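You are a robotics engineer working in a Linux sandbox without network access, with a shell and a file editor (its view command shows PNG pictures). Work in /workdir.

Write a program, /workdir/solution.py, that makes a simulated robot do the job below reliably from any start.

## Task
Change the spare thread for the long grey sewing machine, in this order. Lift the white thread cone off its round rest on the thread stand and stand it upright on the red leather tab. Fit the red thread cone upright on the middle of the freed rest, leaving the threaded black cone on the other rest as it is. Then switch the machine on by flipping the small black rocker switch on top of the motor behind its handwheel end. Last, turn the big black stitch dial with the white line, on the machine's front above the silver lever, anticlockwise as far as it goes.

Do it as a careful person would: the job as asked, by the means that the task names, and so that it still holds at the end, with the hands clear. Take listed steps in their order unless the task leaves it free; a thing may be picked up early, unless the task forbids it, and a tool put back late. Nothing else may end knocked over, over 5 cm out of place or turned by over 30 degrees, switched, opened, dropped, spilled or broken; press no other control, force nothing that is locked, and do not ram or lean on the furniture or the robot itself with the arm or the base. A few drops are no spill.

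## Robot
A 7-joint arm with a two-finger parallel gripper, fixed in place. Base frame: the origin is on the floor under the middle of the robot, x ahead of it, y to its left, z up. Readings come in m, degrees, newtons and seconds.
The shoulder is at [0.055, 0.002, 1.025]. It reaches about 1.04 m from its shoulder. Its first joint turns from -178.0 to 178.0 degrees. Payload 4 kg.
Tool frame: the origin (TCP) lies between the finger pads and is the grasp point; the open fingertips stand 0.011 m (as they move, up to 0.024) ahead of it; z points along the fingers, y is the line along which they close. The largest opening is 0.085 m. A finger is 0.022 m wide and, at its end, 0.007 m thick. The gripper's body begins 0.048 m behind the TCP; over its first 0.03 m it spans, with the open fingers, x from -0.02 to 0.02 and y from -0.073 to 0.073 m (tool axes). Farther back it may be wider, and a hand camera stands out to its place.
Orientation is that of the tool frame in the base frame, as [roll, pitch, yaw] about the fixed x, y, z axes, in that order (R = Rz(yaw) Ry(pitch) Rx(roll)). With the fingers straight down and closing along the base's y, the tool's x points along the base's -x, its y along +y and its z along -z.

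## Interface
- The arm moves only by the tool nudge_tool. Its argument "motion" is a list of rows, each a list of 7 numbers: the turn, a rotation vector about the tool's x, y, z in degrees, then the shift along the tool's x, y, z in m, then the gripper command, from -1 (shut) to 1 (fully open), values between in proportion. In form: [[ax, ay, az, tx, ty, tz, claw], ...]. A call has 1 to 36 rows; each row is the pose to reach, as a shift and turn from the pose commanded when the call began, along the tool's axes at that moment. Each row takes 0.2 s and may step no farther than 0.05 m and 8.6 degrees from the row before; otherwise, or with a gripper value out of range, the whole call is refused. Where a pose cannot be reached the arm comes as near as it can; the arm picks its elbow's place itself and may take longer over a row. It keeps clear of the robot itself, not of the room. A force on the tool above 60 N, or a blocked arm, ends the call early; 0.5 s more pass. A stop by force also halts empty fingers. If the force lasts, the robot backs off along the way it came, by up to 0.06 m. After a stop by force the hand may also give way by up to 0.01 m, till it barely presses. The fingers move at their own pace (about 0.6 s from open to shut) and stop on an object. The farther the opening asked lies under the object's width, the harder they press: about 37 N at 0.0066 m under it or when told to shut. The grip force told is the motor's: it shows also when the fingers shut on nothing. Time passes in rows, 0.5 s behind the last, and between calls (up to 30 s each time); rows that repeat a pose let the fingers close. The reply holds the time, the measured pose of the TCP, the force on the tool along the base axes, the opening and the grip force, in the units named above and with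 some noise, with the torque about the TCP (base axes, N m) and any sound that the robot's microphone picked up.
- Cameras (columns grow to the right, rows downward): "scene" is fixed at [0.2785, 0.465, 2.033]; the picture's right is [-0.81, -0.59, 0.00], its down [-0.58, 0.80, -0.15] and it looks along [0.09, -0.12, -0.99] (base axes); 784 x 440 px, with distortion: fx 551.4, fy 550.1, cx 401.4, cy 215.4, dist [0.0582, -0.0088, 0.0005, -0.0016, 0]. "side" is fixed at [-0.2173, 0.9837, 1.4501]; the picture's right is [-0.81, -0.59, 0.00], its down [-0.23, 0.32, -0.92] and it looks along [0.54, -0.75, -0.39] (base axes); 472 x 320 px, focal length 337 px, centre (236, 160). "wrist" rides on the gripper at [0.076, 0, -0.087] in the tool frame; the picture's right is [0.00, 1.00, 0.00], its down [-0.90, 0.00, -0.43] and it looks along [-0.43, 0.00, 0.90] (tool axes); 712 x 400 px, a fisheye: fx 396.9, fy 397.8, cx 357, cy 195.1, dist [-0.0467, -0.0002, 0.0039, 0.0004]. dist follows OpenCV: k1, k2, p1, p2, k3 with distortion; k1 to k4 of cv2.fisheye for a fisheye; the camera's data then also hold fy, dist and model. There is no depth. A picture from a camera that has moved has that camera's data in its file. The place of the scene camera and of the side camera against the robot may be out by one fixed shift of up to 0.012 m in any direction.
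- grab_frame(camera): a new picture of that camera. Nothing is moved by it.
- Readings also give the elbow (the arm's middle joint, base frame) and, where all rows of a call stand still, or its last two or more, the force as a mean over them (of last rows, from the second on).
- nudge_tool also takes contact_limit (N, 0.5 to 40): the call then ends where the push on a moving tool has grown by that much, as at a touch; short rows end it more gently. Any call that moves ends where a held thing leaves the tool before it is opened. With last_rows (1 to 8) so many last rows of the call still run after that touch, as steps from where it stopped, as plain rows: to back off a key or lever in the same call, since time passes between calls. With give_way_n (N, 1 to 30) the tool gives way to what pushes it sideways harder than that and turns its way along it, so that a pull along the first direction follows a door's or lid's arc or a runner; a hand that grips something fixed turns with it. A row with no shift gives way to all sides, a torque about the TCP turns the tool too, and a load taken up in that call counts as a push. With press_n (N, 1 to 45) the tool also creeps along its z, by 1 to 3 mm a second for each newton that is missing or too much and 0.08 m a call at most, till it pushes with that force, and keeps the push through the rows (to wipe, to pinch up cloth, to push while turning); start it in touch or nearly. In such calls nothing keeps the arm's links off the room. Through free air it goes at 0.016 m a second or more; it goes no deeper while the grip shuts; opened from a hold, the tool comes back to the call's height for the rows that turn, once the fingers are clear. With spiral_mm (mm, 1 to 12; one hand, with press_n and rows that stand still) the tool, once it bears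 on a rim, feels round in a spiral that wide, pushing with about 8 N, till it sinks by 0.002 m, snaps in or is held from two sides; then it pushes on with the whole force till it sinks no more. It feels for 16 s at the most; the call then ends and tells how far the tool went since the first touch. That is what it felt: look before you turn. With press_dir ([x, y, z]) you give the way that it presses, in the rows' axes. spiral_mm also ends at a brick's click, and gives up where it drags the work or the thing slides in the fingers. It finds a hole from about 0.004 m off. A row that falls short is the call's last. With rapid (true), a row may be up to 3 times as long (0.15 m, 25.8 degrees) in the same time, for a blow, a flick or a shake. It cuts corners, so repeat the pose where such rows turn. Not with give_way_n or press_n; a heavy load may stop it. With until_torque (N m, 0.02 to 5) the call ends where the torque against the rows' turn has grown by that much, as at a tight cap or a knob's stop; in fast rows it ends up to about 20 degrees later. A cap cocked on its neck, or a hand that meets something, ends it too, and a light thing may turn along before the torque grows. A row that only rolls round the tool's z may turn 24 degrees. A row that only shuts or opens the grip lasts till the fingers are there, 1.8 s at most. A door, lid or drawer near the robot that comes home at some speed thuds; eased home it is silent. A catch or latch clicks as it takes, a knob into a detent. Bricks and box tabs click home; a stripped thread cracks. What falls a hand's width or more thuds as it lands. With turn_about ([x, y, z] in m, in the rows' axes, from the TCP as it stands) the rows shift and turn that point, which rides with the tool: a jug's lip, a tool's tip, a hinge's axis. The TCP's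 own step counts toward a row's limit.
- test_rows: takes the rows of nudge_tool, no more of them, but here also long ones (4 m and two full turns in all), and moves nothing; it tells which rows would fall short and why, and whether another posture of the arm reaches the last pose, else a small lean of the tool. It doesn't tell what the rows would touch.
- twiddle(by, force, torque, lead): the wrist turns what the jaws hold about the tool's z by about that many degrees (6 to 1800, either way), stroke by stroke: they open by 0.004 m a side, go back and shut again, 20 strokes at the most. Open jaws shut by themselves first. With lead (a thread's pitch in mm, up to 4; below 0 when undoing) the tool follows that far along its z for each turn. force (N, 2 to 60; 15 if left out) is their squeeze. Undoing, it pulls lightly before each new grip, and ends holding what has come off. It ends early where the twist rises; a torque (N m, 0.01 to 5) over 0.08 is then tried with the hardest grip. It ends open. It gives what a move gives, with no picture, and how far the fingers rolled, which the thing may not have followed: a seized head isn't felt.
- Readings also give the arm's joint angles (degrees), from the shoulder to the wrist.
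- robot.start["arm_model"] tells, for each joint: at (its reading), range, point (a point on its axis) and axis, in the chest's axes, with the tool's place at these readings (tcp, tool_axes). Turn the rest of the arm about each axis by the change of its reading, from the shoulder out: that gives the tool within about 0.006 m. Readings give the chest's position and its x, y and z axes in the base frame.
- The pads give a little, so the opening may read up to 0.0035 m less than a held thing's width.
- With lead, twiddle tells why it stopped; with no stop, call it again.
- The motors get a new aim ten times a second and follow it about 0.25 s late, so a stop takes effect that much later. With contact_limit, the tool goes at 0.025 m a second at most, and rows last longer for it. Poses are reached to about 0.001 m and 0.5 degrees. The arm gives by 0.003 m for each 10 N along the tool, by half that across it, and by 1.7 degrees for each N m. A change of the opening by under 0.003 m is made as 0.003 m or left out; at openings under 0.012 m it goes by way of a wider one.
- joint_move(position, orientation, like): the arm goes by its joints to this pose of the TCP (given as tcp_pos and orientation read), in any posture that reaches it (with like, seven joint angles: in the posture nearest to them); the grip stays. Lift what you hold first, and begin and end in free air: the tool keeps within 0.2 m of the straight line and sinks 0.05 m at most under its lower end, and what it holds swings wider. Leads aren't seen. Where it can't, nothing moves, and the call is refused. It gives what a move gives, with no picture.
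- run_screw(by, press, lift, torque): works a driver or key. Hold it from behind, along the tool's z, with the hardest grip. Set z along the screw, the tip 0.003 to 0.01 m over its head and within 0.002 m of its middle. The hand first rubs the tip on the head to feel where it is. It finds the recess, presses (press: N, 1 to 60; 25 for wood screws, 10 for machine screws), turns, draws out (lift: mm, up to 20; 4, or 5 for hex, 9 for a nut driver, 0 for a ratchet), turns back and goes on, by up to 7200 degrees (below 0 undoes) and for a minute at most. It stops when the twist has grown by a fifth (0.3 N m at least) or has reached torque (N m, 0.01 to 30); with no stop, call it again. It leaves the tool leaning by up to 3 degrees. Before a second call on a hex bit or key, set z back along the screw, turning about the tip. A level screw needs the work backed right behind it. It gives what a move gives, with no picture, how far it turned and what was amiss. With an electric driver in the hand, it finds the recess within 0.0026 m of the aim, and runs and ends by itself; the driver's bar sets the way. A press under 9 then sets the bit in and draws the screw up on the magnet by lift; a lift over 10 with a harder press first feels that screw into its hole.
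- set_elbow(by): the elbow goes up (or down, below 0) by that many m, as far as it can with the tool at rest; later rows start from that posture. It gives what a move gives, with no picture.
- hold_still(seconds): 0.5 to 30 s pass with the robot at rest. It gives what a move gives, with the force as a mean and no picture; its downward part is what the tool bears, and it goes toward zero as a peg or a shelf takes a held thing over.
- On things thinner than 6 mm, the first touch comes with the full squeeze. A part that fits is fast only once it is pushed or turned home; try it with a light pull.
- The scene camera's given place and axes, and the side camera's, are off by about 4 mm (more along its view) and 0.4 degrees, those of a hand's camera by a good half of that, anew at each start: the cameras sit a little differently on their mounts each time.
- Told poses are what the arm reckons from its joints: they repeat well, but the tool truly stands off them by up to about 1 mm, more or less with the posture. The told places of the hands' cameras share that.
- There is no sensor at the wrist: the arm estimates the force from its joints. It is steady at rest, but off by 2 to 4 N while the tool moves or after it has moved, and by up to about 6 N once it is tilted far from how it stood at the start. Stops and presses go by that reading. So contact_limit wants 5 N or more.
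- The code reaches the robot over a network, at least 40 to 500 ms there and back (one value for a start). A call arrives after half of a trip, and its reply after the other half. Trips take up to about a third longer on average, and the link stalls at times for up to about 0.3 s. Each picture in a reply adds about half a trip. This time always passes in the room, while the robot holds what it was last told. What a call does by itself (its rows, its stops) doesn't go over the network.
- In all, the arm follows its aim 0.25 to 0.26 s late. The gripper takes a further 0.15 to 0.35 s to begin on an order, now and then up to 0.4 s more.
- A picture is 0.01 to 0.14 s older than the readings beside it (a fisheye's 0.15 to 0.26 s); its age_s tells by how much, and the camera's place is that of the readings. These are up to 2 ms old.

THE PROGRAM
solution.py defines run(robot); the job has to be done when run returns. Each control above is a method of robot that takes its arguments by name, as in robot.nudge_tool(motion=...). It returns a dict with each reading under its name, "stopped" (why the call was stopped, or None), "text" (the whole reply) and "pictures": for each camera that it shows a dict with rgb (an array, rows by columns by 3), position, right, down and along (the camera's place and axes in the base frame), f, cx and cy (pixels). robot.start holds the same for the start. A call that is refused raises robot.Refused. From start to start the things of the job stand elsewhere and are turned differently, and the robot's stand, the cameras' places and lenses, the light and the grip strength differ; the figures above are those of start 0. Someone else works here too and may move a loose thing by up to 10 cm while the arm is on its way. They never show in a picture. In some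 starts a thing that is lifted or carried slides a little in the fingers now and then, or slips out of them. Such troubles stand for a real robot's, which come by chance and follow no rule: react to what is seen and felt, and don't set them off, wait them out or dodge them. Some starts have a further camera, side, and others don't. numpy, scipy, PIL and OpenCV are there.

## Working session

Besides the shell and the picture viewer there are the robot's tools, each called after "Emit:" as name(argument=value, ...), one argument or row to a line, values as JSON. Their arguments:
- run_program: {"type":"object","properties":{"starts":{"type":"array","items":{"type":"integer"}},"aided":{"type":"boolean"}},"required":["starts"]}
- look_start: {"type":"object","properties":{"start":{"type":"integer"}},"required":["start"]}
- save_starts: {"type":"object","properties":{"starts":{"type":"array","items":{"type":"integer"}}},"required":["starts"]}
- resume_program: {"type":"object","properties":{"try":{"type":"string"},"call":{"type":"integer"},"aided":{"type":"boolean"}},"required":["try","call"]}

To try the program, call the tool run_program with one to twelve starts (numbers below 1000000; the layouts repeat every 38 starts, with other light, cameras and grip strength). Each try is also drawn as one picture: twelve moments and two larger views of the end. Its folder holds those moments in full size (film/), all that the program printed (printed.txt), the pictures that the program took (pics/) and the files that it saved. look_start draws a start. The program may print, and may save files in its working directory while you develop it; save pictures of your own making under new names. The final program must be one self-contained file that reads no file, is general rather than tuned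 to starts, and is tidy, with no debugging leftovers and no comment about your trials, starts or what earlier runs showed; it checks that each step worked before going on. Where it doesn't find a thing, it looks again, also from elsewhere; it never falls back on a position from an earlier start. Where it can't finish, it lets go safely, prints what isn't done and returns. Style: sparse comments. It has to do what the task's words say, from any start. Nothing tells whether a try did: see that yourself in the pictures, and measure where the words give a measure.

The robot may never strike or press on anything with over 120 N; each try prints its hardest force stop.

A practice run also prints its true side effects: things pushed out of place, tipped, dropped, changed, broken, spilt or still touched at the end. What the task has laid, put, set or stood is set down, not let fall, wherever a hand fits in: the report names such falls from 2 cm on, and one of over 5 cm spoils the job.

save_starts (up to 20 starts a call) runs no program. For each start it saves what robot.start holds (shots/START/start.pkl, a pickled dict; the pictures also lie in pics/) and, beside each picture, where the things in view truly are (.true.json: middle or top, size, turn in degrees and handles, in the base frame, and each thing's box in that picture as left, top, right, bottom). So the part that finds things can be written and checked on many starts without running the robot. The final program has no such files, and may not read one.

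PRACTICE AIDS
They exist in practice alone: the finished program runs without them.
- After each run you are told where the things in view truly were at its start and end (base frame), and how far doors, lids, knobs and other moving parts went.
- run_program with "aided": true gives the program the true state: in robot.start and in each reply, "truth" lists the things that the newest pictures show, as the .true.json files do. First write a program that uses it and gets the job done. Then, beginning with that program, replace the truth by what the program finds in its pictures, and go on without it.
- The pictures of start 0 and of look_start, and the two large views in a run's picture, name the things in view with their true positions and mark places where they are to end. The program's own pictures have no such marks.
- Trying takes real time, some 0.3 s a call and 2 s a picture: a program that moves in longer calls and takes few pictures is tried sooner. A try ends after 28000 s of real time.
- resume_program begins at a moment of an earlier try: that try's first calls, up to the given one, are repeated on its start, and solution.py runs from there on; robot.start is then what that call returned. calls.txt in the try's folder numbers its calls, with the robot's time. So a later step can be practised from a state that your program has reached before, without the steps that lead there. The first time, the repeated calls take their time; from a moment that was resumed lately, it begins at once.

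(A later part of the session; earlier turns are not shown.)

Emit:
run_program(
  starts=[3,10],
  aided=true,
)

```text
start 3: the program ran to its end; ended at 84 s after 42 calls; force stops 0; side effects: none; picture: runs/006_start3/film.png
truly, at the start (base frame, m): thread cone middle [0.614, 0.516, 1.12], turned 90.0 degrees; leather tab middle [0.147, 0.243, 0.821], turned 19.0 degrees; thread cone middle [0.414, 0.23, 0.887], turned -119.0 degrees; free spool rest top [0.614, 0.516, 1.053], turned 90.0 degrees; machine power switch middle [0.443, 0.457, 1.015], turned to -12.0 degrees (shut -12.0, open 12.0); stitch length dial middle [0.298, 0.525, 0.925], turned to 60.0 degrees (shut 0.0, open 120.0); handwheel middle [0.362, 0.338, 0.984], turned to 0.0 degrees (shut 0.0, open 360.0)
truly, at the end (base frame, m): thread cone middle [0.616, 0.517, 1.12], turned 91.0 degrees; leather tab middle [0.147, 0.243, 0.821], turned 19.0 degrees; thread cone middle [0.414, 0.23, 0.887], turned -119.0 degrees; free spool rest top [0.614, 0.516, 1.053], turned 90.0 degrees; machine power switch middle [0.443, 0.457, 1.015], turned to -12.0 degrees (shut -12.0, open 12.0); stitch length dial middle [0.298, 0.525, 0.925], turned to 60.0 degrees (shut 0.0, open 120.0); sewing thread middle [0.69, 0.453, 1.248]; threaded cone middle [0.68, 0.34, 1.121], turned 90.0 degrees; winder tension knob middle [0.396, 0.584, 1.077], turned to 90.0 degrees (shut 0.0, open 180.0); slate webbing roll middle [0.652, 0.445, 0.854], turned 90.0 degrees; cone holder peg middle [0.575, 0.556, 0.839], turned 90.0 degrees; large webbing roll middle [0.645, 0.423, 0.831], turned -140.0 degrees; sewing thread middle [0.543, 0.782, 1.19]; wound bobbin middle [0.372, 0.679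, 1.05], turned 90.0 degrees; oily tissue middle [0.467, 0.586, 0.841], its own corners [[0.546, 0.485, 0.847], [0.481, 0.709, 0.848], [0.382, 0.681, 0.84], [0.458, 0.469, 0.881]], 90% lying open; handwheel middle [0.362, 0.338, 0.984], turned to 0.0 degrees (shut 0.0, open 360.0)
truly, parts that move: machine power switch turns from -12 (shut) to 12 (open) degrees: -12 at the start, -12 to -12 on the way, -12 at the end; stitch length dial turns from 0 (shut) to 120 (open) degrees: 60 at the start, 60 to 60 on the way, 60 at the end; handwheel turns from 0 (shut) to 360 (open) degrees: 0 at the start, 0 to 0 on the way, 0 at the end; winder tension knob turns from 0 (shut) to 180 (open) degrees: 90 at the start, 90 to 90 on the way, 90 at the end
h 0.085 gap 0 0.0416 39.6 [-0.2  1.2 -1.3]
  lifted 12.6 0.0416 39.8 [-0.9  0.6 -2.9] [0.0, 0.0, 0.015, 0] None
  held 16.5 0.0416 39.7 [-1.   0.5 -2.8] [0.0, 0.0, 0.014, 0]
  down -9.999999999998899e-05 [0.1 0.9 0.4] stopped in row 19: the force on the tool changed by as much as was asked; the commanded pose now lies on the row's line, as far along as the tool got
h 0.085 gap 0.039 0.0416 6.5 [ 0.   2.  -0.1]
  lifted 27.6 0.0416 6.8 [ 0.2  1.1 -3.9] [0.0, 0.0, 0.015, 0] None
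  held 31.6 0.0416 6.6 [ 0.   1.1 -3.9] [0.0, 0.0, 0.014, 0]
  down -9.999999999998899e-05 [0.3 0.4 0.7] stopped in row 18: the force on the tool changed by as much as was asked; the commanded pose now lies on the row's line, as far along as the tool got
h 0.06 gap 0 0.0451 39.4 [-0.3  0.3 -0.5]
  lifted 43.1 0.0451 39.3 [ 0.2 -0.5 -2.3] [0.0, 0.0, 0.014, 0] None
  held 47.1 0.0451 39.5 [ 0.1 -0.6 -2.2] [0.0, 0.0, 0.014, 0]
  down -0.00019999999999997797 [1.  0.4 0.5] stopped in row 20: the force on the tool changed by as much as was asked; the commanded pose now lies on the row's line, as far along as the tool got
h 0.06 gap 0.043 0.0455 7.0 [-0.2  0.7 -1. ]
  lifted 58.0 0.0455 7.5 [ 1.1  1.5 -3.3] [0.001, 0.0, 0.014, 0] None
  held 61.9 0.0455 6.9 [ 0.7  1.4 -3.5] [0.001, 0.0, 0.014, 0]
  down -0.00019999999999997797 [-0.8  2.4  0.6] stopped in row 19: the force on the tool changed by as much as was asked; the commanded pose now lies on the row's line, as far along as the tool got
h 0.04 gap 0 0.0484 38.8 [ 0.   0.9 -1.6]
  lifted 73.6 0.0484 40.2 [ 0.1  0.1 -2.9] [0.002, 0.0, 0.014, 0] None
  held 77.5 0.0484 39.6 [ 0.1  0.  -2.9] [0.001, 0.001, 0.014, 0]
  down 9.999999999998899e-05 [-0.2  1.3  0.7] stopped in row 19: the force on the tool changed by as much as was asked; the commanded pose now lies on the row's line, as far along as the tool got

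start 10: the program ran to its end; ended at 82 s after 42 calls; force stops 0; side effects: none; picture: runs/006_start10/film.png
truly, at the start (base frame, m): thread cone middle [0.614, 0.516, 1.12], turned 90.0 degrees; leather tab middle [0.153, 0.262, 0.821], turned -46.0 degrees; thread cone middle [0.414, 0.159, 0.887], turned -141.0 degrees; free spool rest top [0.614, 0.516, 1.053], turned 90.0 degrees; machine power switch middle [0.443, 0.457, 1.015], turned to -12.0 degrees (shut -12.0, open 12.0); stitch length dial middle [0.298, 0.525, 0.925], turned to 60.0 degrees (shut 0.0, open 120.0); handwheel middle [0.362, 0.338, 0.984], turned to 0.0 degrees (shut 0.0, open 360.0)
truly, at the end (base frame, m): thread cone middle [0.616, 0.516, 1.12], turned 91.0 degrees; leather tab middle [0.153, 0.262, 0.821], turned -46.0 degrees; thread cone middle [0.414, 0.159, 0.887], turned -141.0 degrees; free spool rest top [0.614, 0.516, 1.053], turned 90.0 degrees; stitch length dial middle [0.298, 0.525, 0.925], turned to 60.0 degrees (shut 0.0, open 120.0); sewing thread middle [0.69, 0.453, 1.248]; threaded cone middle [0.68, 0.34, 1.121], turned 90.0 degrees; winder tension knob middle [0.396, 0.584, 1.077], turned to 90.0 degrees (shut 0.0, open 180.0); slate webbing roll middle [0.652, 0.445, 0.854], turned 90.0 degrees; large webbing roll middle [0.645, 0.423, 0.831], turned -140.0 degrees; sewing thread middle [0.543, 0.782, 1.19]; wound bobbin middle [0.372, 0.679, 1.05], turned 90.0 degrees; bobbin winder latch middle [0.387, 0.7, 1.05], turned to 0.0 degrees (shut 0.0, open 46.0); oily tissue middle [0.467, 0.586, 0.841], its own corners [[0.546, 0.485, 0.847], [0.481, 0.709, 0.848], [0.382, 0.681, 0.84], [0.458, 0.469, 0.881]], 90% lying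 open; handwheel middle [0.362, 0.338, 0.984], turned to 0.0 degrees (shut 0.0, open 360.0); cord tail middle [0.559, 0.698, 0.823]
truly, parts that move: machine power switch turns from -12 (shut) to 12 (open) degrees: -12 at the start, -12 to -12 on the way, -12 at the end; stitch length dial turns from 0 (shut) to 120 (open) degrees: 60 at the start, 60 to 60 on the way, 60 at the end; handwheel turns from 0 (shut) to 360 (open) degrees: 0 at the start, 0 to 0 on the way, 0 at the end; winder tension knob turns from 0 (shut) to 180 (open) degrees: 90 at the start, 90 to 90 on the way, 90 at the end; bobbin winder latch turns from 0 (shut) to 46 (open) degrees: 0 at the start, 0 to 0 on the way, 0 at the end
h 0.085 gap 0 0.0416 32.9 [-0.2  0.3  4.1]
  lifted 12.5 0.0416 32.7 [-1.2  0.9  0.4] [0.002, -0.001, 0.014, 0] None
  held 16.4 0.0416 32.5 [-0.9  0.8  0.3] [0.002, -0.001, 0.014, 0]
  down 0.000500000000000167 [-1.   0.8  3.3] stopped in row 19: the force on the tool changed by as much as was asked; the commanded pose now lies on the row's line, as far along as the tool got
h 0.085 gap 0.039 0.0416 8.5 [-0.2 -0.3  2.6]
  lifted 27.0 0.0416 8.3 [-0.6 -0.3 -1.9] [0.002, -0.001, 0.014, 0] None
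  held 30.9 0.0416 8.5 [-0.6 -0.3 -1.9] [0.002, -0.001, 0.014, 0]
  down -0.0004999999999999449 [-0.9 -0.6  1.2] stopped in row 19: the force on the tool changed by as much as was asked; the commanded pose now lies on the row's line, as far along as the tool got
h 0.06 gap 0 0.0451 32.4 [-1.2  0.4  1.6]
  lifted 42.1 0.0451 32.1 [-0.6 -0.1 -0.9] [0.002, -0.001, 0.014, 0] None
  held 46.0 0.0451 32.3 [-0.6 -0.2 -1. ] [0.002, -0.001, 0.014, 0]
  down 0.0 [-0.7  0.2  1.4] stopped in row 20: the force on the tool changed by as much as was asked; the commanded pose now lies on the row's line, as far along as the tool got
h 0.06 gap 0.043 0.0456 5.9 [-0.2 -0.4  0.8]
  lifted 57.3 0.0456 5.7 [-0.8  0.  -0.8] [0.002, 0.0, 0.014, 0] None
  held 61.2 0.0456 5.7 [-0.9  0.  -0.8] [0.002, 0.0, 0.014, 0]
  down -9.999999999998899e-05 [-0.8  0.5  2.4] stopped in row 19: the force on the tool changed by as much as was asked; the commanded pose now lies on the row's line, as far along as the tool got
h 0.04 gap 0 0.0483 32.8 [-0.8 -0.5  1.6]
  lifted 71.9 0.0483 32.8 [-0.7 -1.4 -1.1] [0.003, 0.0, 0.015, 0] None
  held 75.8 0.0483 32.5 [-0.8 -1.3 -1.1] [0.003, 0.0, 0.014, 0]
  down -0.00019999999999997797 [-1.3 -0.5  1.4] stopped in row 20: the force on the tool changed by as much as was asked; the commanded pose now lies on the row's line, as far along as the tool got
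```

```bash
cd /workdir && ls . src dev runs && cat src/a_geom.py src/b_kin.py src/c_room.py
```

```text
.:
dev
pics
runs
shots
solution.py
src
start0
v

dev:
ba.py
base.py
common.py
dry.sh
geo.py
lay.py
m.py
mont.py
summ.py
t1.py
t2.py
t3.py
t4.py
t5.py
t6.py
x1.py
x2.py
x3.py
x4.py
zoom.py

runs:
003_start0
004_start21
005_start3
006_start10
006_start3

src:
a_geom.py
b_kin.py
c_room.py
d_arm.py
"""Swap the spare thread cone, switch the sewing machine on and turn its stitch dial to the stop.

Places are given in the bench frame: the origin is on the floor under the spare cone's rest,
x runs from the machine's front to its back, y from the handwheel to the needle, z up.
"""
from dataclasses import dataclass

import cv2
import numpy as np
from scipy import ndimage, optimize
from scipy.sparse import csr_matrix
from scipy.sparse.csgraph import dijkstra
from scipy.spatial.distance import cdist
from scipy.spatial.transform import Rotation

X, Y, Z = np.eye(3)


class Failed(Exception):
    """A step could not be done."""


def vec(*v):
    return np.array(v, float)


def unit(v):
    return v / np.linalg.norm(v, axis=-1, keepdims=True)


def turn(axis, degrees):
    return Rotation.from_rotvec(np.multiply.outer(np.radians(degrees), axis)).as_matrix()


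def level(degrees):
    a = np.radians(degrees)
    return np.stack([np.cos(a), np.sin(a), np.zeros_like(a)], -1)


def angle(a, b):
    return np.degrees(np.arccos(np.clip(np.sum(unit(a) * unit(b), -1), -1, 1)))


def pose(p, R=np.eye(3)):
    T = np.eye(4)
    T[:3, :3], T[:3, 3] = R, p
    return T


def shifted(T, d):
    return pose(T[:3, 3] + d, T[:3, :3])


def apply(T, P):
    return np.asarray(P) @ T[:3, :3].T + T[:3, 3]


def inverse(T):
    return pose(-T[:3, :3].T @ T[:3, 3], T[:3, :3].T)


def aim(heading, pitch, roll=0):
    """Tool axes pointing along a heading and pitched down; the hand camera is on top at roll 0."""
    return turn(Z, heading) @ turn(Y, 90 + pitch) @ turn(Z, 180 + roll)


def between(A, B, step, degrees):
    """Evenly spaced poses from A (left out) to B."""
    d = B[:3, 3] - A[:3, 3]
    w = Rotation.from_matrix(A[:3, :3].T @ B[:3, :3]).as_rotvec()
    n = int(max(1, np.ceil(np.linalg.norm(d) / step), np.ceil(np.degrees(np.linalg.norm(w)) / degrees)))
    return [pose(A[:3, 3] + d * k / n, A[:3, :3] @ Rotation.from_rotvec(w * k / n).as_matrix())
            for k in range(1, n + 1)]


class Kinematics:
    """Batched kinematics of the arm, in radians."""

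    def __init__(self, model, chest):
        self.limits = np.radians(model["range"])
        T, points, axes = pose(np.array(chest)), [], []
        for point, axis, at in zip(model["point"], model["axis"], model["at"]):
            point, axis = np.array(point), unit(np.array(axis))
            points.append(apply(T, point))
            axes.append(T[:3, :3] @ axis)
            back = turn(axis, -at)
            T = T @ pose(point - back @ point, back)
        self.points, self.axes = np.array(points), np.array(axes)
        tool_axes = Rotation.from_matrix(np.array(model["tool_axes"]).T).as_matrix()
        self.tool = T @ pose(model["tcp"], tool_axes)
        self.shoulder = vec(*self.points[0, :2], self.points[1, 2])
        self.upper, self.fore, self.hand = np.diff([*self.points[[1, 3, 5], 2], self.tool[2, 3]])

    def links(self, q):
        """How each link has moved from the upright posture; the last entry is the tool's pose."""
        out = np.zeros((len(q), 8, 4, 4))
        out[..., 3, 3] = 1
        for i, (point, axis) in enumerate(zip(self.points, self.axes)):
            K = np.cross(np.eye(3), axis)
            R = np.eye(3) + np.sin(q[:, i, None, None]) * K + (1 - np.cos(q[:, i, None, None])) * (K @ K)
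            out[:, i, :3, :3], out[:, i, :3, 3] = R, point - R @ point
            if i:
                out[:, i] = out[:, i - 1] @ out[:, i]
        out[:, 7] = out[:, 6] @ self.tool
        return out

    def follow(self, q, goals, rounds=3):
        """The nearest postures that reach the goals, and whether they do."""
        for k in range(rounds + 1):
            L = self.links(q)
            tool = L[:, 7]
            twist = 0.5 * np.cross(tool[:, :3, :3], goals[:, :3, :3], axis=1).sum(2)
            error = np.hstack([goals[:, :3, 3] - tool[:, :3, 3], 0.3 * twist])
            if k == rounds:
                return q, np.linalg.norm(error, axis=1) < 0.001
            axes = np.einsum("nkij,kj->nki", L[:, :7, :3, :3], self.axes)
            points = np.einsum("nkij,kj->nki", L[:, :7, :3, :3], self.points) + L[:, :7, :3, 3]
            J = np.concatenate([np.cross(axes, tool[:, None, :3, 3] - points), 0.3 * axes], 2)
            gain = np.linalg.solve(J.transpose(0, 2, 1) @ J + 1e-4 * np.eye(6), error[..., None])
            q = q + np.clip((J @ gain)[..., 0], -0.3, 0.3)

    def postures(self, goals, swivels=np.arange(-100, 101, 20)):
        """Postures for each goal, over elbow places and both shoulder and wrist sides."""
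        index, swivel, s2, s6 = (a.ravel() for a in np.meshgrid(
            np.arange(len(goals)), np.radians(swivels), [1, -1], [1, -1]))
        G = goals[index]
        wrist = G[:, :3, 3] - self.hand * G[:, :3, 2] - self.shoulder
        d = np.linalg.norm(wrist, axis=1, keepdims=True)
        n = wrist / d
        side = unit(np.cross(Z, n) + 1e-9)
        out = np.cross(n, side) * np.cos(swivel)[:, None] + side * np.sin(swivel)[:, None]
        c = np.clip((self.upper ** 2 + d ** 2 - self.fore ** 2) / (2 * self.upper * d), -1, 1)
        upper = n * c + out * np.sqrt(1 - c ** 2)
        hinge = np.cross(out, n)
        fore = unit(wrist - self.upper * upper)
        A, B = (np.stack([np.cross(hinge, v), hinge, v], 2) for v in (upper, fore))

        def ball(R, s):
            return (np.arctan2(s * R[:, 1, 2], s * R[:, 0, 2]), s * np.arccos(np.clip(R[:, 2, 2], -1, 1)),
                    np.arctan2(s * R[:, 2, 1], -s * R[:, 2, 0]))

        q = np.column_stack([*ball(A, s2), np.radians(angle(upper, fore)),
                             *ball(B.transpose(0, 2, 1) @ G[:, :3, :3] @ self.tool[:3, :3].T, s6)])
        q *= np.sign(self.axes.sum(1))
        keep = self.slack(q) > 0
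        q, reached = self.follow(q[keep], G[keep], 4)
        return index[keep][reached], q[reached]

    def slack(self, q):
        """Degrees left to the nearest joint limit or to the stretched elbow."""
        room = np.minimum(q - self.limits[:, 0], self.limits[:, 1] - q).min(1)
        return np.degrees(np.minimum(room, q[:, 3] - 0.2))


TABLE, REST_TOP = 0.82, 1.053
CONE_HEIGHT = 0.135
# Boxes as (low corner, high corner), drums as (axis, middle, radius, half length), rods as (end, end, radius).
TABLE_BOX = ((-0.567, -0.412, 0.0), (0.5, 1.6, TABLE))
REST_DRUM = (2, (0.0, 0.0, 1.042), 0.07, 0.011)
BENCH_BOXES = [
    ((-0.305, -0.135, TABLE), (-0.168, 0.1, 1.012)),
    ((-0.305, -0.13, TABLE), (-0.205, 0.1, 1.04)),
    ((-0.305, -0.15, TABLE), (-0.175, -0.13, 0.905)),
    ((-0.17, -0.07, 0.92), (-0.1, 0.1, 1.005)),
    ((-0.295, 0.09, TABLE), (-0.17, 0.9, 1.062)),
    ((-0.355, -0.022, TABLE), (-0.305, 0.038, 0.876)),
    ((-0.5, -0.04, TABLE), (0.05, 0.45, 0.84)),
]
BENCH_DRUMS = [
    (1, (-0.252, -0.191, 0.984), 0.052, 0.015),
    (1, (-0.252, -0.155, 0.984), 0.036, 0.025),
    (2, (-0.332, -0.104, 0.855), 0.027, 0.035),
    (2, (-0.218, 0.068, 1.06), 0.03, 0.028),
    (2, (0.066, -0.176, 1.042), 0.07, 0.011),
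    (2, (0.066, -0.176, 1.12), 0.033, 0.07),
    (2, (0.034, -0.085, 0.84), 0.125, 0.027),
    (2, (0.156, -0.24, 1.09), 0.02, 0.28),
]
BENCH_RODS = [
    ((0.156, -0.24, 1.34), (0.085, 0.032, 1.34), 0.012),
    ((0.066, -0.176, 1.17), (0.085, 0.032, 1.335), 0.004),
    ((0.085, 0.032, 1.335), (-0.22, 0.75, 1.05), 0.004),
    ((0.156, -0.24, 1.025), (0.0, 0.0, 1.025), 0.01),
    ((-0.305, -0.019, 0.885), (-0.34, 0.005, 0.872), 0.005),
]
STAND_BOXES = [((-0.11, -0.14, 0.0), (0.16, 0.22, 0.745))]
STAND_DRUMS = [(2, (-0.05, 0.17, 1.1), 0.03, 0.4), (2, (-0.045, 0.17, 1.55), 0.105, 0.068)]
DIAL, DIAL_RADIUS, MACHINE_FRONT = vec(-0.316, 0.009, 0.925), 0.0275, -0.305
ROCKER = vec(-0.171, -0.059, 1.013)
# Spheres along the upright arm: link, sideways offset, height over the shoulder, radius.
ARM_BALLS = np.array([
    (0, 0, -0.23, 0.05), (0, 0, -0.16, 0.05), (0, 0, -0.09, 0.05), (0, 0, 0, 0.075),
    (1, -0.025, 0.08, 0.05), (1, -0.012, 0.14, 0.05), (1, -0.012, 0.2, 0.05),
    (2, -0.012, 0.26, 0.05), (2, -0.02, 0.31, 0.05), (2, -0.03, 0.36, 0.05), (2, -0.035, 0.42, 0.052),
    (3, 0.025, 0.42, 0.052), (3, 0.02, 0.48, 0.048), (3, 0.005, 0.54, 0.046), (3, 0, 0.6, 0.044),
    (4, -0.005, 0.66, 0.044), (4, -0.028, 0.735, 0.044),
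    (5, 0.028, 0.735, 0.044), (5, 0.012, 0.79, 0.042), (5, 0, 0.835, 0.042)])
CONE_BALLS = np.array([(0, 0, 0.035, 0.031), (0, 0, 0.065, 0.029), (0, 0, 0.095, 0.026), (0, 0, 0.12, 0.019)]
                      + [(*(0.025 * level(a))[:2], 0.008, 0.008) for a in range(0, 360, 30)])
JOINT_WEIGHT = vec(1.5, 1.5, 1, 1, 0.7, 0.7, 0.5)


def fingertip(gap):
    """How far the fingertips stand ahead of the TCP at an opening."""
    return 0.024 - 0.013 * (gap / 0.085) ** 2.5


def hand_balls(gap):
    tip, y = fingertip(gap), gap / 2
    balls = [(0, 0, -0.075, 0.028), (0, 0, -0.115, 0.042), (0, 0, -0.165, 0.042), (-0.04, 0, -0.1, 0.024),
             (0.082, 0, -0.1, 0.026), (0.052, 0, -0.112, 0.018), (0.055, 0, -0.148, 0.024)]
    for s in (1, -1):
        balls += [(0.055, 0.03 * s, -0.148, 0.024), (0, s * (0.022 + 0.35 * gap), -0.068, 0.024),
                  (0, s * (y + 0.013), tip - 0.052, 0.02), (0, s * (y + 0.006), tip - 0.028, 0.013)]
        balls += [(x, s * (y + 0.0035), tip - 0.006, 0.006) for x in (-0.006, 0.006)]
    return np.array(balls)


def distance(P, boxes=(), drums=(), rods=()):
    """Signed distance from points to the nearest of the shapes."""
    x, y, z = np.moveaxis(P, -1, 0)
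    best = np.full(x.shape, np.inf)

    def outside(*d):
        return np.sqrt(sum(np.maximum(v, 0) ** 2 for v in d)) + np.minimum(np.maximum.reduce(d), 0)

    for low, high in boxes:
        best = np.minimum(best, outside(*(np.maximum(a - v, v - b) for v, a, b in zip((x, y, z), low, high))))
    for axis, middle, r, half in drums:
        d = [x - middle[0], y - middle[1], z - middle[2]]
        along = d.pop(axis)
        best = np.minimum(best, outside(np.hypot(*d) - r, np.abs(along) - half))
    for a, b, r in rods:
        d, along = P - a, np.subtract(b, a)
        t = np.clip(d @ along / (along @ along), 0, 1)
        best = np.minimum(best, np.linalg.norm(d - t[..., None] * along, axis=-1) - r)
    return best


class Room:
    """Clearance of the arm from the bench, the loose cones and the robot itself."""

    def __init__(self, kin):
        self.kin, self.bench, self.cones = kin, None, {}
        self.link = ARM_BALLS[:, 0].astype(int)
        self.centres = kin.shoulder + ARM_BALLS[:, 1:2] * Y + ARM_BALLS[:, 2:3] * Z
        self.rng = np.random.default_rng(0)

    def free(self, P, skip=None, supports=True):
        """Distance of bench-frame points from the bench and the cones."""
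        rods = [(apply(T, 0.015 * Z), apply(T, 0.11 * Z), 0.033) for name, T in self.cones.items() if name != skip]
        return distance(P, BENCH_BOXES + [TABLE_BOX] * supports, BENCH_DRUMS + [REST_DRUM] * supports,
                        BENCH_RODS + rods)

    def clearance(self, q, gap, held=None, skip=None):
        """Least gap for each posture. The links get a wider berth than the hand."""
        L = self.kin.links(q)
        hand = hand_balls(gap)
        if held is not None:
            hand = np.vstack([hand, np.column_stack([apply(held, CONE_BALLS[:, :3]), CONE_BALLS[:, 3]])])
        carriers = L[:, self.link]
        arm = np.einsum("nkij,kj->nki", carriers[..., :3, :3], self.centres) + carriers[..., :3, 3]
        P = np.concatenate([arm, hand[:, :3] @ L[:, 7, :3, :3].transpose(0, 2, 1) + L[:, 7, None, :3, 3]], 1)
        r = np.concatenate([ARM_BALLS[:, 3] + 0.008, hand[:, 3]])
        gaps = [(distance(P[:, 4:], STAND_BOXES, STAND_DRUMS) - r[4:]).min(1)]
        for near, far in ((slice(0, 7), slice(15, None)), (slice(7, 12), slice(19, None))):
            d = np.linalg.norm(P[:, near, None] - P[:, None, far], axis=-1)
            gaps.append((d - r[near, None] - r[far]).min((1, 2)))
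        if self.bench is not None:
            gaps.append((self.free(apply(inverse(self.bench), P[:, 4:]), skip) - r[4:]).min(1))
        return np.min(gaps, 0)

    def lean(self, q, held):
        return np.zeros(len(q)) if held is None else angle((self.kin.links(q)[:, 7] @ held)[:, :3, 2], Z)

    def scatter(self, start, goals, n, spread, held):
        """Random postures about the straight ways to the goals, with a held cone kept upright."""
        t = np.clip(self.rng.uniform(-0.2, 1.2, (n, 1)), 0, 1)
        q = start + t * (goals[self.rng.integers(len(goals), size=n)] - start)
        q += self.rng.normal(size=(n, 7)) * self.rng.uniform(0.03, spread, (n, 1))
        T = self.kin.links(q)[:, 7]
        T[:, 2, 3] += self.rng.uniform(0, 0.15, n)
        if held is not None:
            axis = (T @ held)[:, :3, 2]
            T[:, :3, :3] = Rotation.from_rotvec(
                unit(np.cross(axis, Z) + 1e-9) * np.radians(angle(axis, Z))[:, None]).as_matrix() @ T[:, :3, :3]
        q = self.kin.follow(q, T, 5)[0]
        return q[(self.kin.slack(q) > 3) & (self.lean(q, held) < 10)]

    def route(self, start, goals, costs, gap, held=None, upright=True, margin=0.025):
        """A short clear joint path to one of the goals, and that goal's number."""
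        keep = held if upright else None
        nodes = np.vstack([start, goals])
        need = np.minimum(margin, self.clearance(nodes, gap, held) - 0.002)
        most_lean = max(22, self.lean(nodes, keep).max() + 12)
        checked = {}

        def clear(a, b):
            if (a, b) not in checked:
                n = 3 + int(np.abs(nodes[b] - nodes[a]) @ JOINT_WEIGHT / 0.05)
                q, rise = np.linspace(nodes[a], nodes[b], n), 0.0007 * np.arange(n)
                wanted = np.minimum(margin, np.minimum(need[a] + rise, need[b] + rise[::-1]))
                checked[a, b] = checked[b, a] = bool(
                    self.lean(q, keep).max() < most_lean and (self.clearance(q, gap, held) >= wanted).all())
            return checked[a, b]

        for count, spread in ((300, 0.4), (600, 0.7), (1200, 1.1)):
            q = self.scatter(start, goals, count, spread, keep)
            nodes = np.vstack([nodes, q[self.clearance(q, gap, held) > margin + 0.008]])
            need = np.concatenate([need, np.full(len(nodes) - len(need), margin)])
            length = cdist(nodes * JOINT_WEIGHT, nodes * JOINT_WEIGHT)
            near = np.zeros(length.shape, bool)
            np.put_along_axis(near, np.argsort(length, 1)[:, 1:25], True, 1)
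            near[0, 1:len(goals) + 1] = True
            graph = csr_matrix((near | near.T) * (length + 0.15 * length ** 2 + 0.05))
            for _ in range(count // 2):
                far, before = dijkstra(graph, indices=0, return_predecessors=True)
                total = far[1:len(goals) + 1] + costs
                if not np.isfinite(total.min()):
                    break
                path = [1 + int(total.argmin())]
                while path[0]:
                    path.insert(0, before[path[0]])
                blocked = [(a, b) for a, b in zip(path, path[1:]) if not clear(a, b)]
                for a, b in blocked:
                    graph[a, b] = graph[b, a] = np.inf
                if not blocked:
                    short = [0]
                    while short[-1] != path[-1]:
                        short.append(next(b for b in path[::-1] if clear(short[-1], b)))
                    return nodes[short], path[-1] - 1
        return None, None
```

```bash
cd /workdir && cat src/d_arm.py dev/x1.py dev/x3.py dev/x4.py
```

```text
OPEN = 0.085
CAMERA_IN_TOOL = pose((0.076, 0, -0.087), turn(Y, -25.57) @ turn(Z, 90))


@dataclass
class Options:
    """Ways of the tool; each option is a way's number, its first and last posture, and a cost."""
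    ways: np.ndarray
    way: np.ndarray
    first: np.ndarray
    last: np.ndarray
    cost: np.ndarray


def apart(a, b):
    return cdist(a * JOINT_WEIGHT, b * JOINT_WEIGHT)


class Arm:
    """Moves the robot; poses are in the bench frame."""

    def __init__(self, robot):
        self.robot = robot
        self.kin = Kinematics(robot.start["arm_model"], robot.start["chest position"])
        self.room = Room(self.kin)
        self.claw, self.held = 1.0, None
        self.read(robot.start)
        self.aimed = self.measured

    def read(self, reply):
        self.reply = reply
        self.measured = pose(reply["tcp_pos"], Rotation.from_euler("xyz", reply["orientation"], True).as_matrix())
        self.q = np.radians(reply["joint angles"])
        self.gap = reply["finger_gap"]
        return reply

    @property
    def bench(self):
        return np.eye(4) if self.room.bench is None else self.room.bench

    @property
    def tool(self):
        return inverse(self.bench) @ self.measured

    @property
    def force(self):
        return self.bench[:3, :3].T @ self.reply["wrist_force"]

    def rows(self, poses, claws=None, **options):
        """One row for each pose; tells why the arm stopped early, if it did."""
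        claws = [self.claw] * len(poses) if claws is None else claws
        for k in range(0, len(poses), 36):
            motion = []
            for T, claw in zip(poses[k:k + 36], claws[k:k + 36]):
                D = inverse(self.aimed) @ self.bench @ T
                spin = Rotation.from_matrix(D[:3, :3]).as_rotvec(degrees=True)
                motion.append([float(v) for v in (*spin, *D[:3, 3], claw)])
            reply = self.read(self.robot.nudge_tool(motion=motion, **options))
            self.claw = claw
            stopped = reply["stopped"] or ("out of reach" if "out of reach" in reply["text"] else None)
            self.aimed = self.measured if stopped or "give_way_n" in options else self.bench @ T
            if stopped:
                return stopped
        return None

    def line(self, *goals, step=0.02, **options):
        poses = [inverse(self.bench) @ self.aimed]
        for goal in goals:
            poses += between(poses[-1], goal, step, 5)
        return self.rows(poses[1:], **options)

    def fingers(self, gap):
        here = inverse(self.bench) @ self.aimed
        self.rows([here] * 3, [float(np.clip(2 * gap / OPEN - 1, -1, 1))] * 3)

    def rate(self, ways, gap, skip=None, least=0.002):
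        """The postures from which each way (a list of poses) can be followed."""
        ways = np.array(ways)
        way, first = self.kin.postures(self.bench @ ways[:, 0])
        q, clear, slack = first, np.full(len(first), 1.0), np.full(len(first), 90.0)
        for k in range(ways.shape[1]):
            q, reached = self.kin.follow(q, self.bench @ ways[way, k], 4)
            slack = np.minimum(slack, self.kin.slack(q))
            clear = np.minimum(clear, self.room.clearance(q, gap, None, skip))
            keep = reached & (slack > 4) & (clear > least)
            way, first, q, clear, slack = (a[keep] for a in (way, first, q, clear, slack))
        return Options(ways, way, first, q, 6 * np.exp(-clear / 0.015) + 5 * np.exp(-slack / 8))

    def reach(self, options, upright=True):
        """Go to the first pose of the cheapest option; gives its way's number."""
        cost = options.cost + apart(options.first, [self.q])[:, 0]
        for _ in range(3):
            order = [k for k in np.argsort(cost)[:15] if cost[k] < cost.min() + 2]
            if not order:
                break
            path, k = self.room.route(self.q, options.first[order], options.cost[order], self.gap, self.held, upright)
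            if path is not None and self.travel(path):
                return options.way[order[k]]
            cost[order if path is None else order[k]] = np.inf
        raise Failed("no clear way for the arm")

    def travel(self, path):
        for a, b in zip(path, path[1:]):
            pieces = int(np.ceil(np.abs(b - a).max() / np.radians(70)))
            for t in np.linspace(0, 1, pieces + 1)[1:]:
                q = a + t * (b - a)
                T = self.kin.links(q[None])[0, 7]
                try:
                    self.read(self.robot.joint_move(
                        position=T[:3, 3].tolist(), like=np.degrees(q).tolist(),
                        orientation=Rotation.from_matrix(T[:3, :3]).as_euler("xyz", True).tolist()))
                except self.robot.Refused as e:
                    print("DBG refused", e)
                    return False
                if self.reply["stopped"] or np.abs(self.q - q).max() > 0.15: print("DBG jm", self.reply["time"], np.degrees(q).round(), np.degrees(self.q - q).round(1), self.reply["stopped"])
                self.aimed = self.measured
                if self.reply["stopped"]:
                    return False
        return True


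import pickle
np.set_printoptions(precision=4,suppress=True,linewidth=160)
def tru(o):
    T={}
    for t in o['truth']:
        n=t['name']
        if n=='thread cone': n='white' if t['centre'][2]>1 else 'red'
        T.setdefault(n,t)
    ax=T['stitch length dial']['axis']; o=np.array(T['free spool rest']['top']); o[2]=0
    return T,pose(o,turn(Z,np.degrees(np.arctan2(ax[1],ax[0]))))
def snap(a,name,cam='wrist'):
    o=a.robot.grab_frame(camera=cam)
    pickle.dump(dict(pic=o['pictures'][cam],tool=a.tool,bench=a.bench,q=a.q,gap=a.gap,truth=o.get('truth')),open(f'{name}.pkl','wb'))
def view(a,name,target,dist,heading,pitch,rolls=(0,180,90,-90)):
    ways=[];cost=[]
    for dh in (0,-15,15,-30,30):
      for dp in (0,-10,10):
        for i,r in enumerate(rolls):
            C=aim(heading+dh,pitch+dp,r)@turn(Z,90)
            ways.append([pose(np.array(target)-dist*C[:,2],C)@inverse(CAMERA_IN_TOOL)]); cost.append(abs(dh)/8+abs(dp)/8+i*.5)
    try:
        o=a.rate(ways,a.gap,least=.02); o.cost+=np.array(cost)[o.way]; k=a.reach(o)
    except Failed as e:
        print(name,e); return
    a.robot.hold_still(seconds=.5)
    snap(a,name); print(name,'way',k,a.tool[:3,3],np.degrees(a.q))
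def setup(robot):
    a=Arm(robot); T,B=tru(robot.start); a.room.bench=B
    a.room.cones={n:pose(apply(inverse(B),T[n]['centre'])-Z*.0675) for n in('red','white')}
    return a,T,B
HEADINGS=np.arange(0,360,15)
def extra(a):
    return [l for l in a.reply['text'].split('\n') if l.split(':')[0] not in('time','tcp_pos','orientation','wrist_force','wrist_torque','finger_gap','grasp_force','joint angles','elbow','chest position','chest axes','mean force') and 'joints allow' not in l]
def log(a,what):
    print(what,'t',a.reply['time'],a.tool[:3,3],'F',a.force.round(1),'M',(a.bench[:3,:3].T@a.reply['wrist_torque']).round(2),'gap',a.gap,a.reply['grasp_force'],'q',np.degrees(a.q).round(),a.reply['stopped'],extra(a))
def grip_height(pitch): return 0.085 if pitch<=45 else 0.093
def way_out(room,foot,skip):
    best=None
    for d in [0*X]+list(0.06*level(np.arange(0,360,22.5))):
        feet=foot+np.array([0.015*Z,0.018*Z+d/2,0.02*Z+d,0.06*Z+d,0.1*Z+d])
        gaps=(room.free(feet[:,None]+CONE_BALLS[:,:3],skip,False)-CONE_BALLS[:,3]).min(1)
        score=np.minimum(gaps,0.025).mean()-0.02*np.linalg.norm(d)
        if best is None or score>best[0]: best=score,feet-foot
    return best[1]
def pick_ways(room,foot,name,pitch):
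    out=way_out(room,foot,name); ways=[]
    for h in HEADINGS:
        G=pose(foot+grip_height(pitch)*Z,aim(h,pitch)); z=G[:3,2]
        ways.append([shifted(G,-0.1*z),shifted(G,-0.05*z),G]+[shifted(G,d) for d in out])
    return ways
def rate_pick(a,foot,name,pitch):
    return a.rate(pick_ways(a.room,foot,name,pitch),OPEN,name)
def rate_place(a,foot,name,pitch):
    return a.rate([w[::-1] for w in pick_ways(a.room,foot,name,pitch)],0.07,name)
def pair(a,src,dst,name,p):
    pick,place=rate_pick(a,src,name,p),rate_place(a,dst,name,p)
    if not len(pick.cost) or not len(place.cost): return None
    flips=(np.sign(pick.last[:,None,[1,5]])!=np.sign(place.first[:,[1,5]])).sum(2)
    pick.cost+=(1.5*apart(pick.last,place.first)+flips+place.cost).min(1)+abs(p-30)/40
    return pick
def choose_pitch(a,src,dst,name):
    res={}
    for p in (20,30,40,50,60):
        o=pair(a,src,dst,name,p)
        if o: res[p]=(o.cost+apart(o.first,[a.q])[:,0]).min()
    print('pitch',{k:round(float(v),1) for k,v in res.items()})
    if not res: raise Failed('no grasp')
    return min(res,key=res.get)
def cones(a,o):
    return [(apply(inverse(a.bench),t['centre']),t['tilt']) for t in o.get('truth',[]) if t['name']=='thread cone']
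def transfer(a,name,dst):
    src=a.room.cones[name][:3,3]
    pitch=choose_pitch(a,src,dst(),name)
    o=pair(a,src,dst(),name,pitch); w=o.ways[a.reach(o)]
    log(a,'pre'); snap(a,name+'_pre')
    o=a.robot.grab_frame(camera='scene'); print(cones(a,o))
    new=min((c for c,_ in cones(a,o)),key=lambda c:np.linalg.norm(c-src-.0675*Z))-.0675*Z
    if np.linalg.norm(new-src)>.005:
        print('MOVED',new-src); src=new; a.room.cones[name]=pose(src)
        o=pair(a,src,dst(),name,pitch); w=o.ways[a.reach(o)]
    a.line(w[2]); log(a,'at')
    a.fingers(0); log(a,'shut'); snap(a,name+'_shut')
    a.held=inverse(a.tool)@pose(src); del a.room.cones[name]
    a.line(*w[3:],step=.01); log(a,'lifted'); snap(a,name+'_lift'); print(cones(a,a.robot.grab_frame(camera='scene')))
    for k in range(3):
        d=dst()
        o=rate_place(a,d,name,pitch); w=o.ways[a.reach(o)]; log(a,'over'); snap(a,name+'_over')
        if np.linalg.norm(dst()-d)<.005: break
        print('DST MOVED')
    a.line(*w[1:5]); log(a,'low'); snap(a,name+'_low'); print(cones(a,a.robot.grab_frame(camera='scene')))
    a.line(shifted(w[5],-.008*Z),step=.001,contact_limit=6); log(a,'touch')
    a.fingers(.07); log(a,'open'); a.held=None; a.room.cones[name]=pose(d)
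    a.line(w[-1]); log(a,'back'); snap(a,name+'_back'); a.fingers(OPEN)
def tip_pose(R,point):
    corners=np.array([(x,y,.024) for x in(-.011,.011) for y in(-.007,.007)])@R.T
    low=corners[corners[:,2]<corners[:,2].min()+.0005].mean(0)
    return pose(point-low,R)
def switch(a):
    a.fingers(0); ways=[];cost=[]
    P=ROCKER+vec(.006,0,.006)
    for pitch in (70,60,50):
        for h,c in ((0,0),(30,1),(-30,1),(60,1.5),(-60,1.5),(90,2),(-90,2)):
            for roll in (0,180,90,-90):
                G=tip_pose(aim(h,pitch,roll),P); ways.append([shifted(G,d*Z) for d in(.06,.03,.012)]); cost.append(c+(70-pitch)/15)
    o=a.rate(ways,0); o.cost+=np.array(cost)[o.way]; k=a.reach(o); w=ways[k]; print('switch way',k//28,k//4%7,k%4); log(a,'over'); snap(a,'sw0')
    a.line(shifted(w[2],-.008*Z)); log(a,'near'); snap(a,'sw1')
    for i in range(14):
        a.line(shifted(w[2],-(.009+.001*i)*Z)); print(i,round(a.tool[2,3]-w[2][2,3]+.012,4),a.force.round(1),extra(a))
        if a.force[2]>20: break
    a.line(w[0]); snap(a,'sw2'); print([t for t in a.robot.grab_frame(camera='wrist')['truth'] if 'switch' in t['name']])
def about_dial(T,deg):
    return pose(DIAL,turn(X,deg))@pose(-DIAL)@T
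def dial(a):
    a.fingers(.072); ways=[];cost=[]; info=[]
    for tilt in (0,15,30,45,60):
        for roll in (0,180):
            for spin in (10,20,30,40,50,60):
                R=aim(0,tilt,roll); s=np.sin(np.radians(tilt))
                G=pose(vec(MACHINE_FRONT-.005-.011*s,*DIAL[1:])-fingertip(.055)*R[:,2]-.007*s*s*Z,R)
                G=about_dial(G,spin); z=G[:3,2]
                ways.append([shifted(G,-.07*z),shifted(G,-.035*z),G]+[about_dial(G,-d) for d in(15,30,45,60,70)]+[about_dial(shifted(G,-.05*z),-65)]); cost.append(tilt/20); info.append((tilt,roll,spin))
    o=a.rate(ways,.058); o.cost+=np.array(cost)[o.way]; print('dial ways',len(o.way))
    k=a.reach(o); w=ways[k]; print('dial way',info[k]); log(a,'pre'); snap(a,'di0')
    a.line(w[2],step=.01); log(a,'at'); snap(a,'di1')
    a.fingers(.05); log(a,'shut')
    for d in range(6,75,6):
        st=a.rows([about_dial(w[2],-d+k) for k in(4,2,0)],until_torque=.6); log(a,f'turn {d}')
        if st: break
    a.fingers(.072); T=a.tool; a.line(shifted(T,-.06*T[:3,2])); snap(a,'di2')
def run(robot):
    a,T,B=setup(robot)
    def tab():
        for t in robot.grab_frame(camera='scene')['truth']:
            if t['name']=='leather tab': T['leather tab']=t
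        return apply(inverse(B),T['leather tab']['centre'])*vec(1,1,0)+.823*Z
    for f in (lambda:transfer(a,'white',tab),lambda:transfer(a,'red',lambda:REST_TOP*Z),lambda:switch(a),lambda:dial(a)):
        try: f()
        except Failed as e: print('FAILED',e); return
def run(robot):
    a,T,B=setup(robot)
    def wz():
        c=[c for c in cones(a,a.robot.grab_frame(camera='side')) if c[0][2]>1]
        return (c[0][0]-[0,0,1.1205]).round(3).tolist()+[c[0][1]] if c else None
    src=REST_TOP*Z
    o=rate_pick(a,src,'white',30); w=o.ways[a.reach(o)]
    for h,gap in ((.085,0),(.085,.039),(.06,0),(.06,.043),(.04,0)):
        G=shifted(w[2],(h-.085)*Z)
        a.line(G); a.fingers(gap); print('h',h,'gap',gap,a.gap,a.reply['grasp_force'],a.force.round(1))
        a.line(shifted(G,.015*Z),step=.003); print('  lifted',a.reply['time'],a.gap,a.reply['grasp_force'],a.force.round(1),wz(),a.reply['stopped'])
        a.read(robot.hold_still(seconds=3)); print('  held',a.reply['time'],a.gap,a.reply['grasp_force'],a.force.round(1),wz())
        a.line(shifted(G,-.005*Z),step=.001,contact_limit=5); print('  down',a.tool[2,3]-G[2,3],a.force.round(1),a.reply['stopped'])
        a.fingers(.075)
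```

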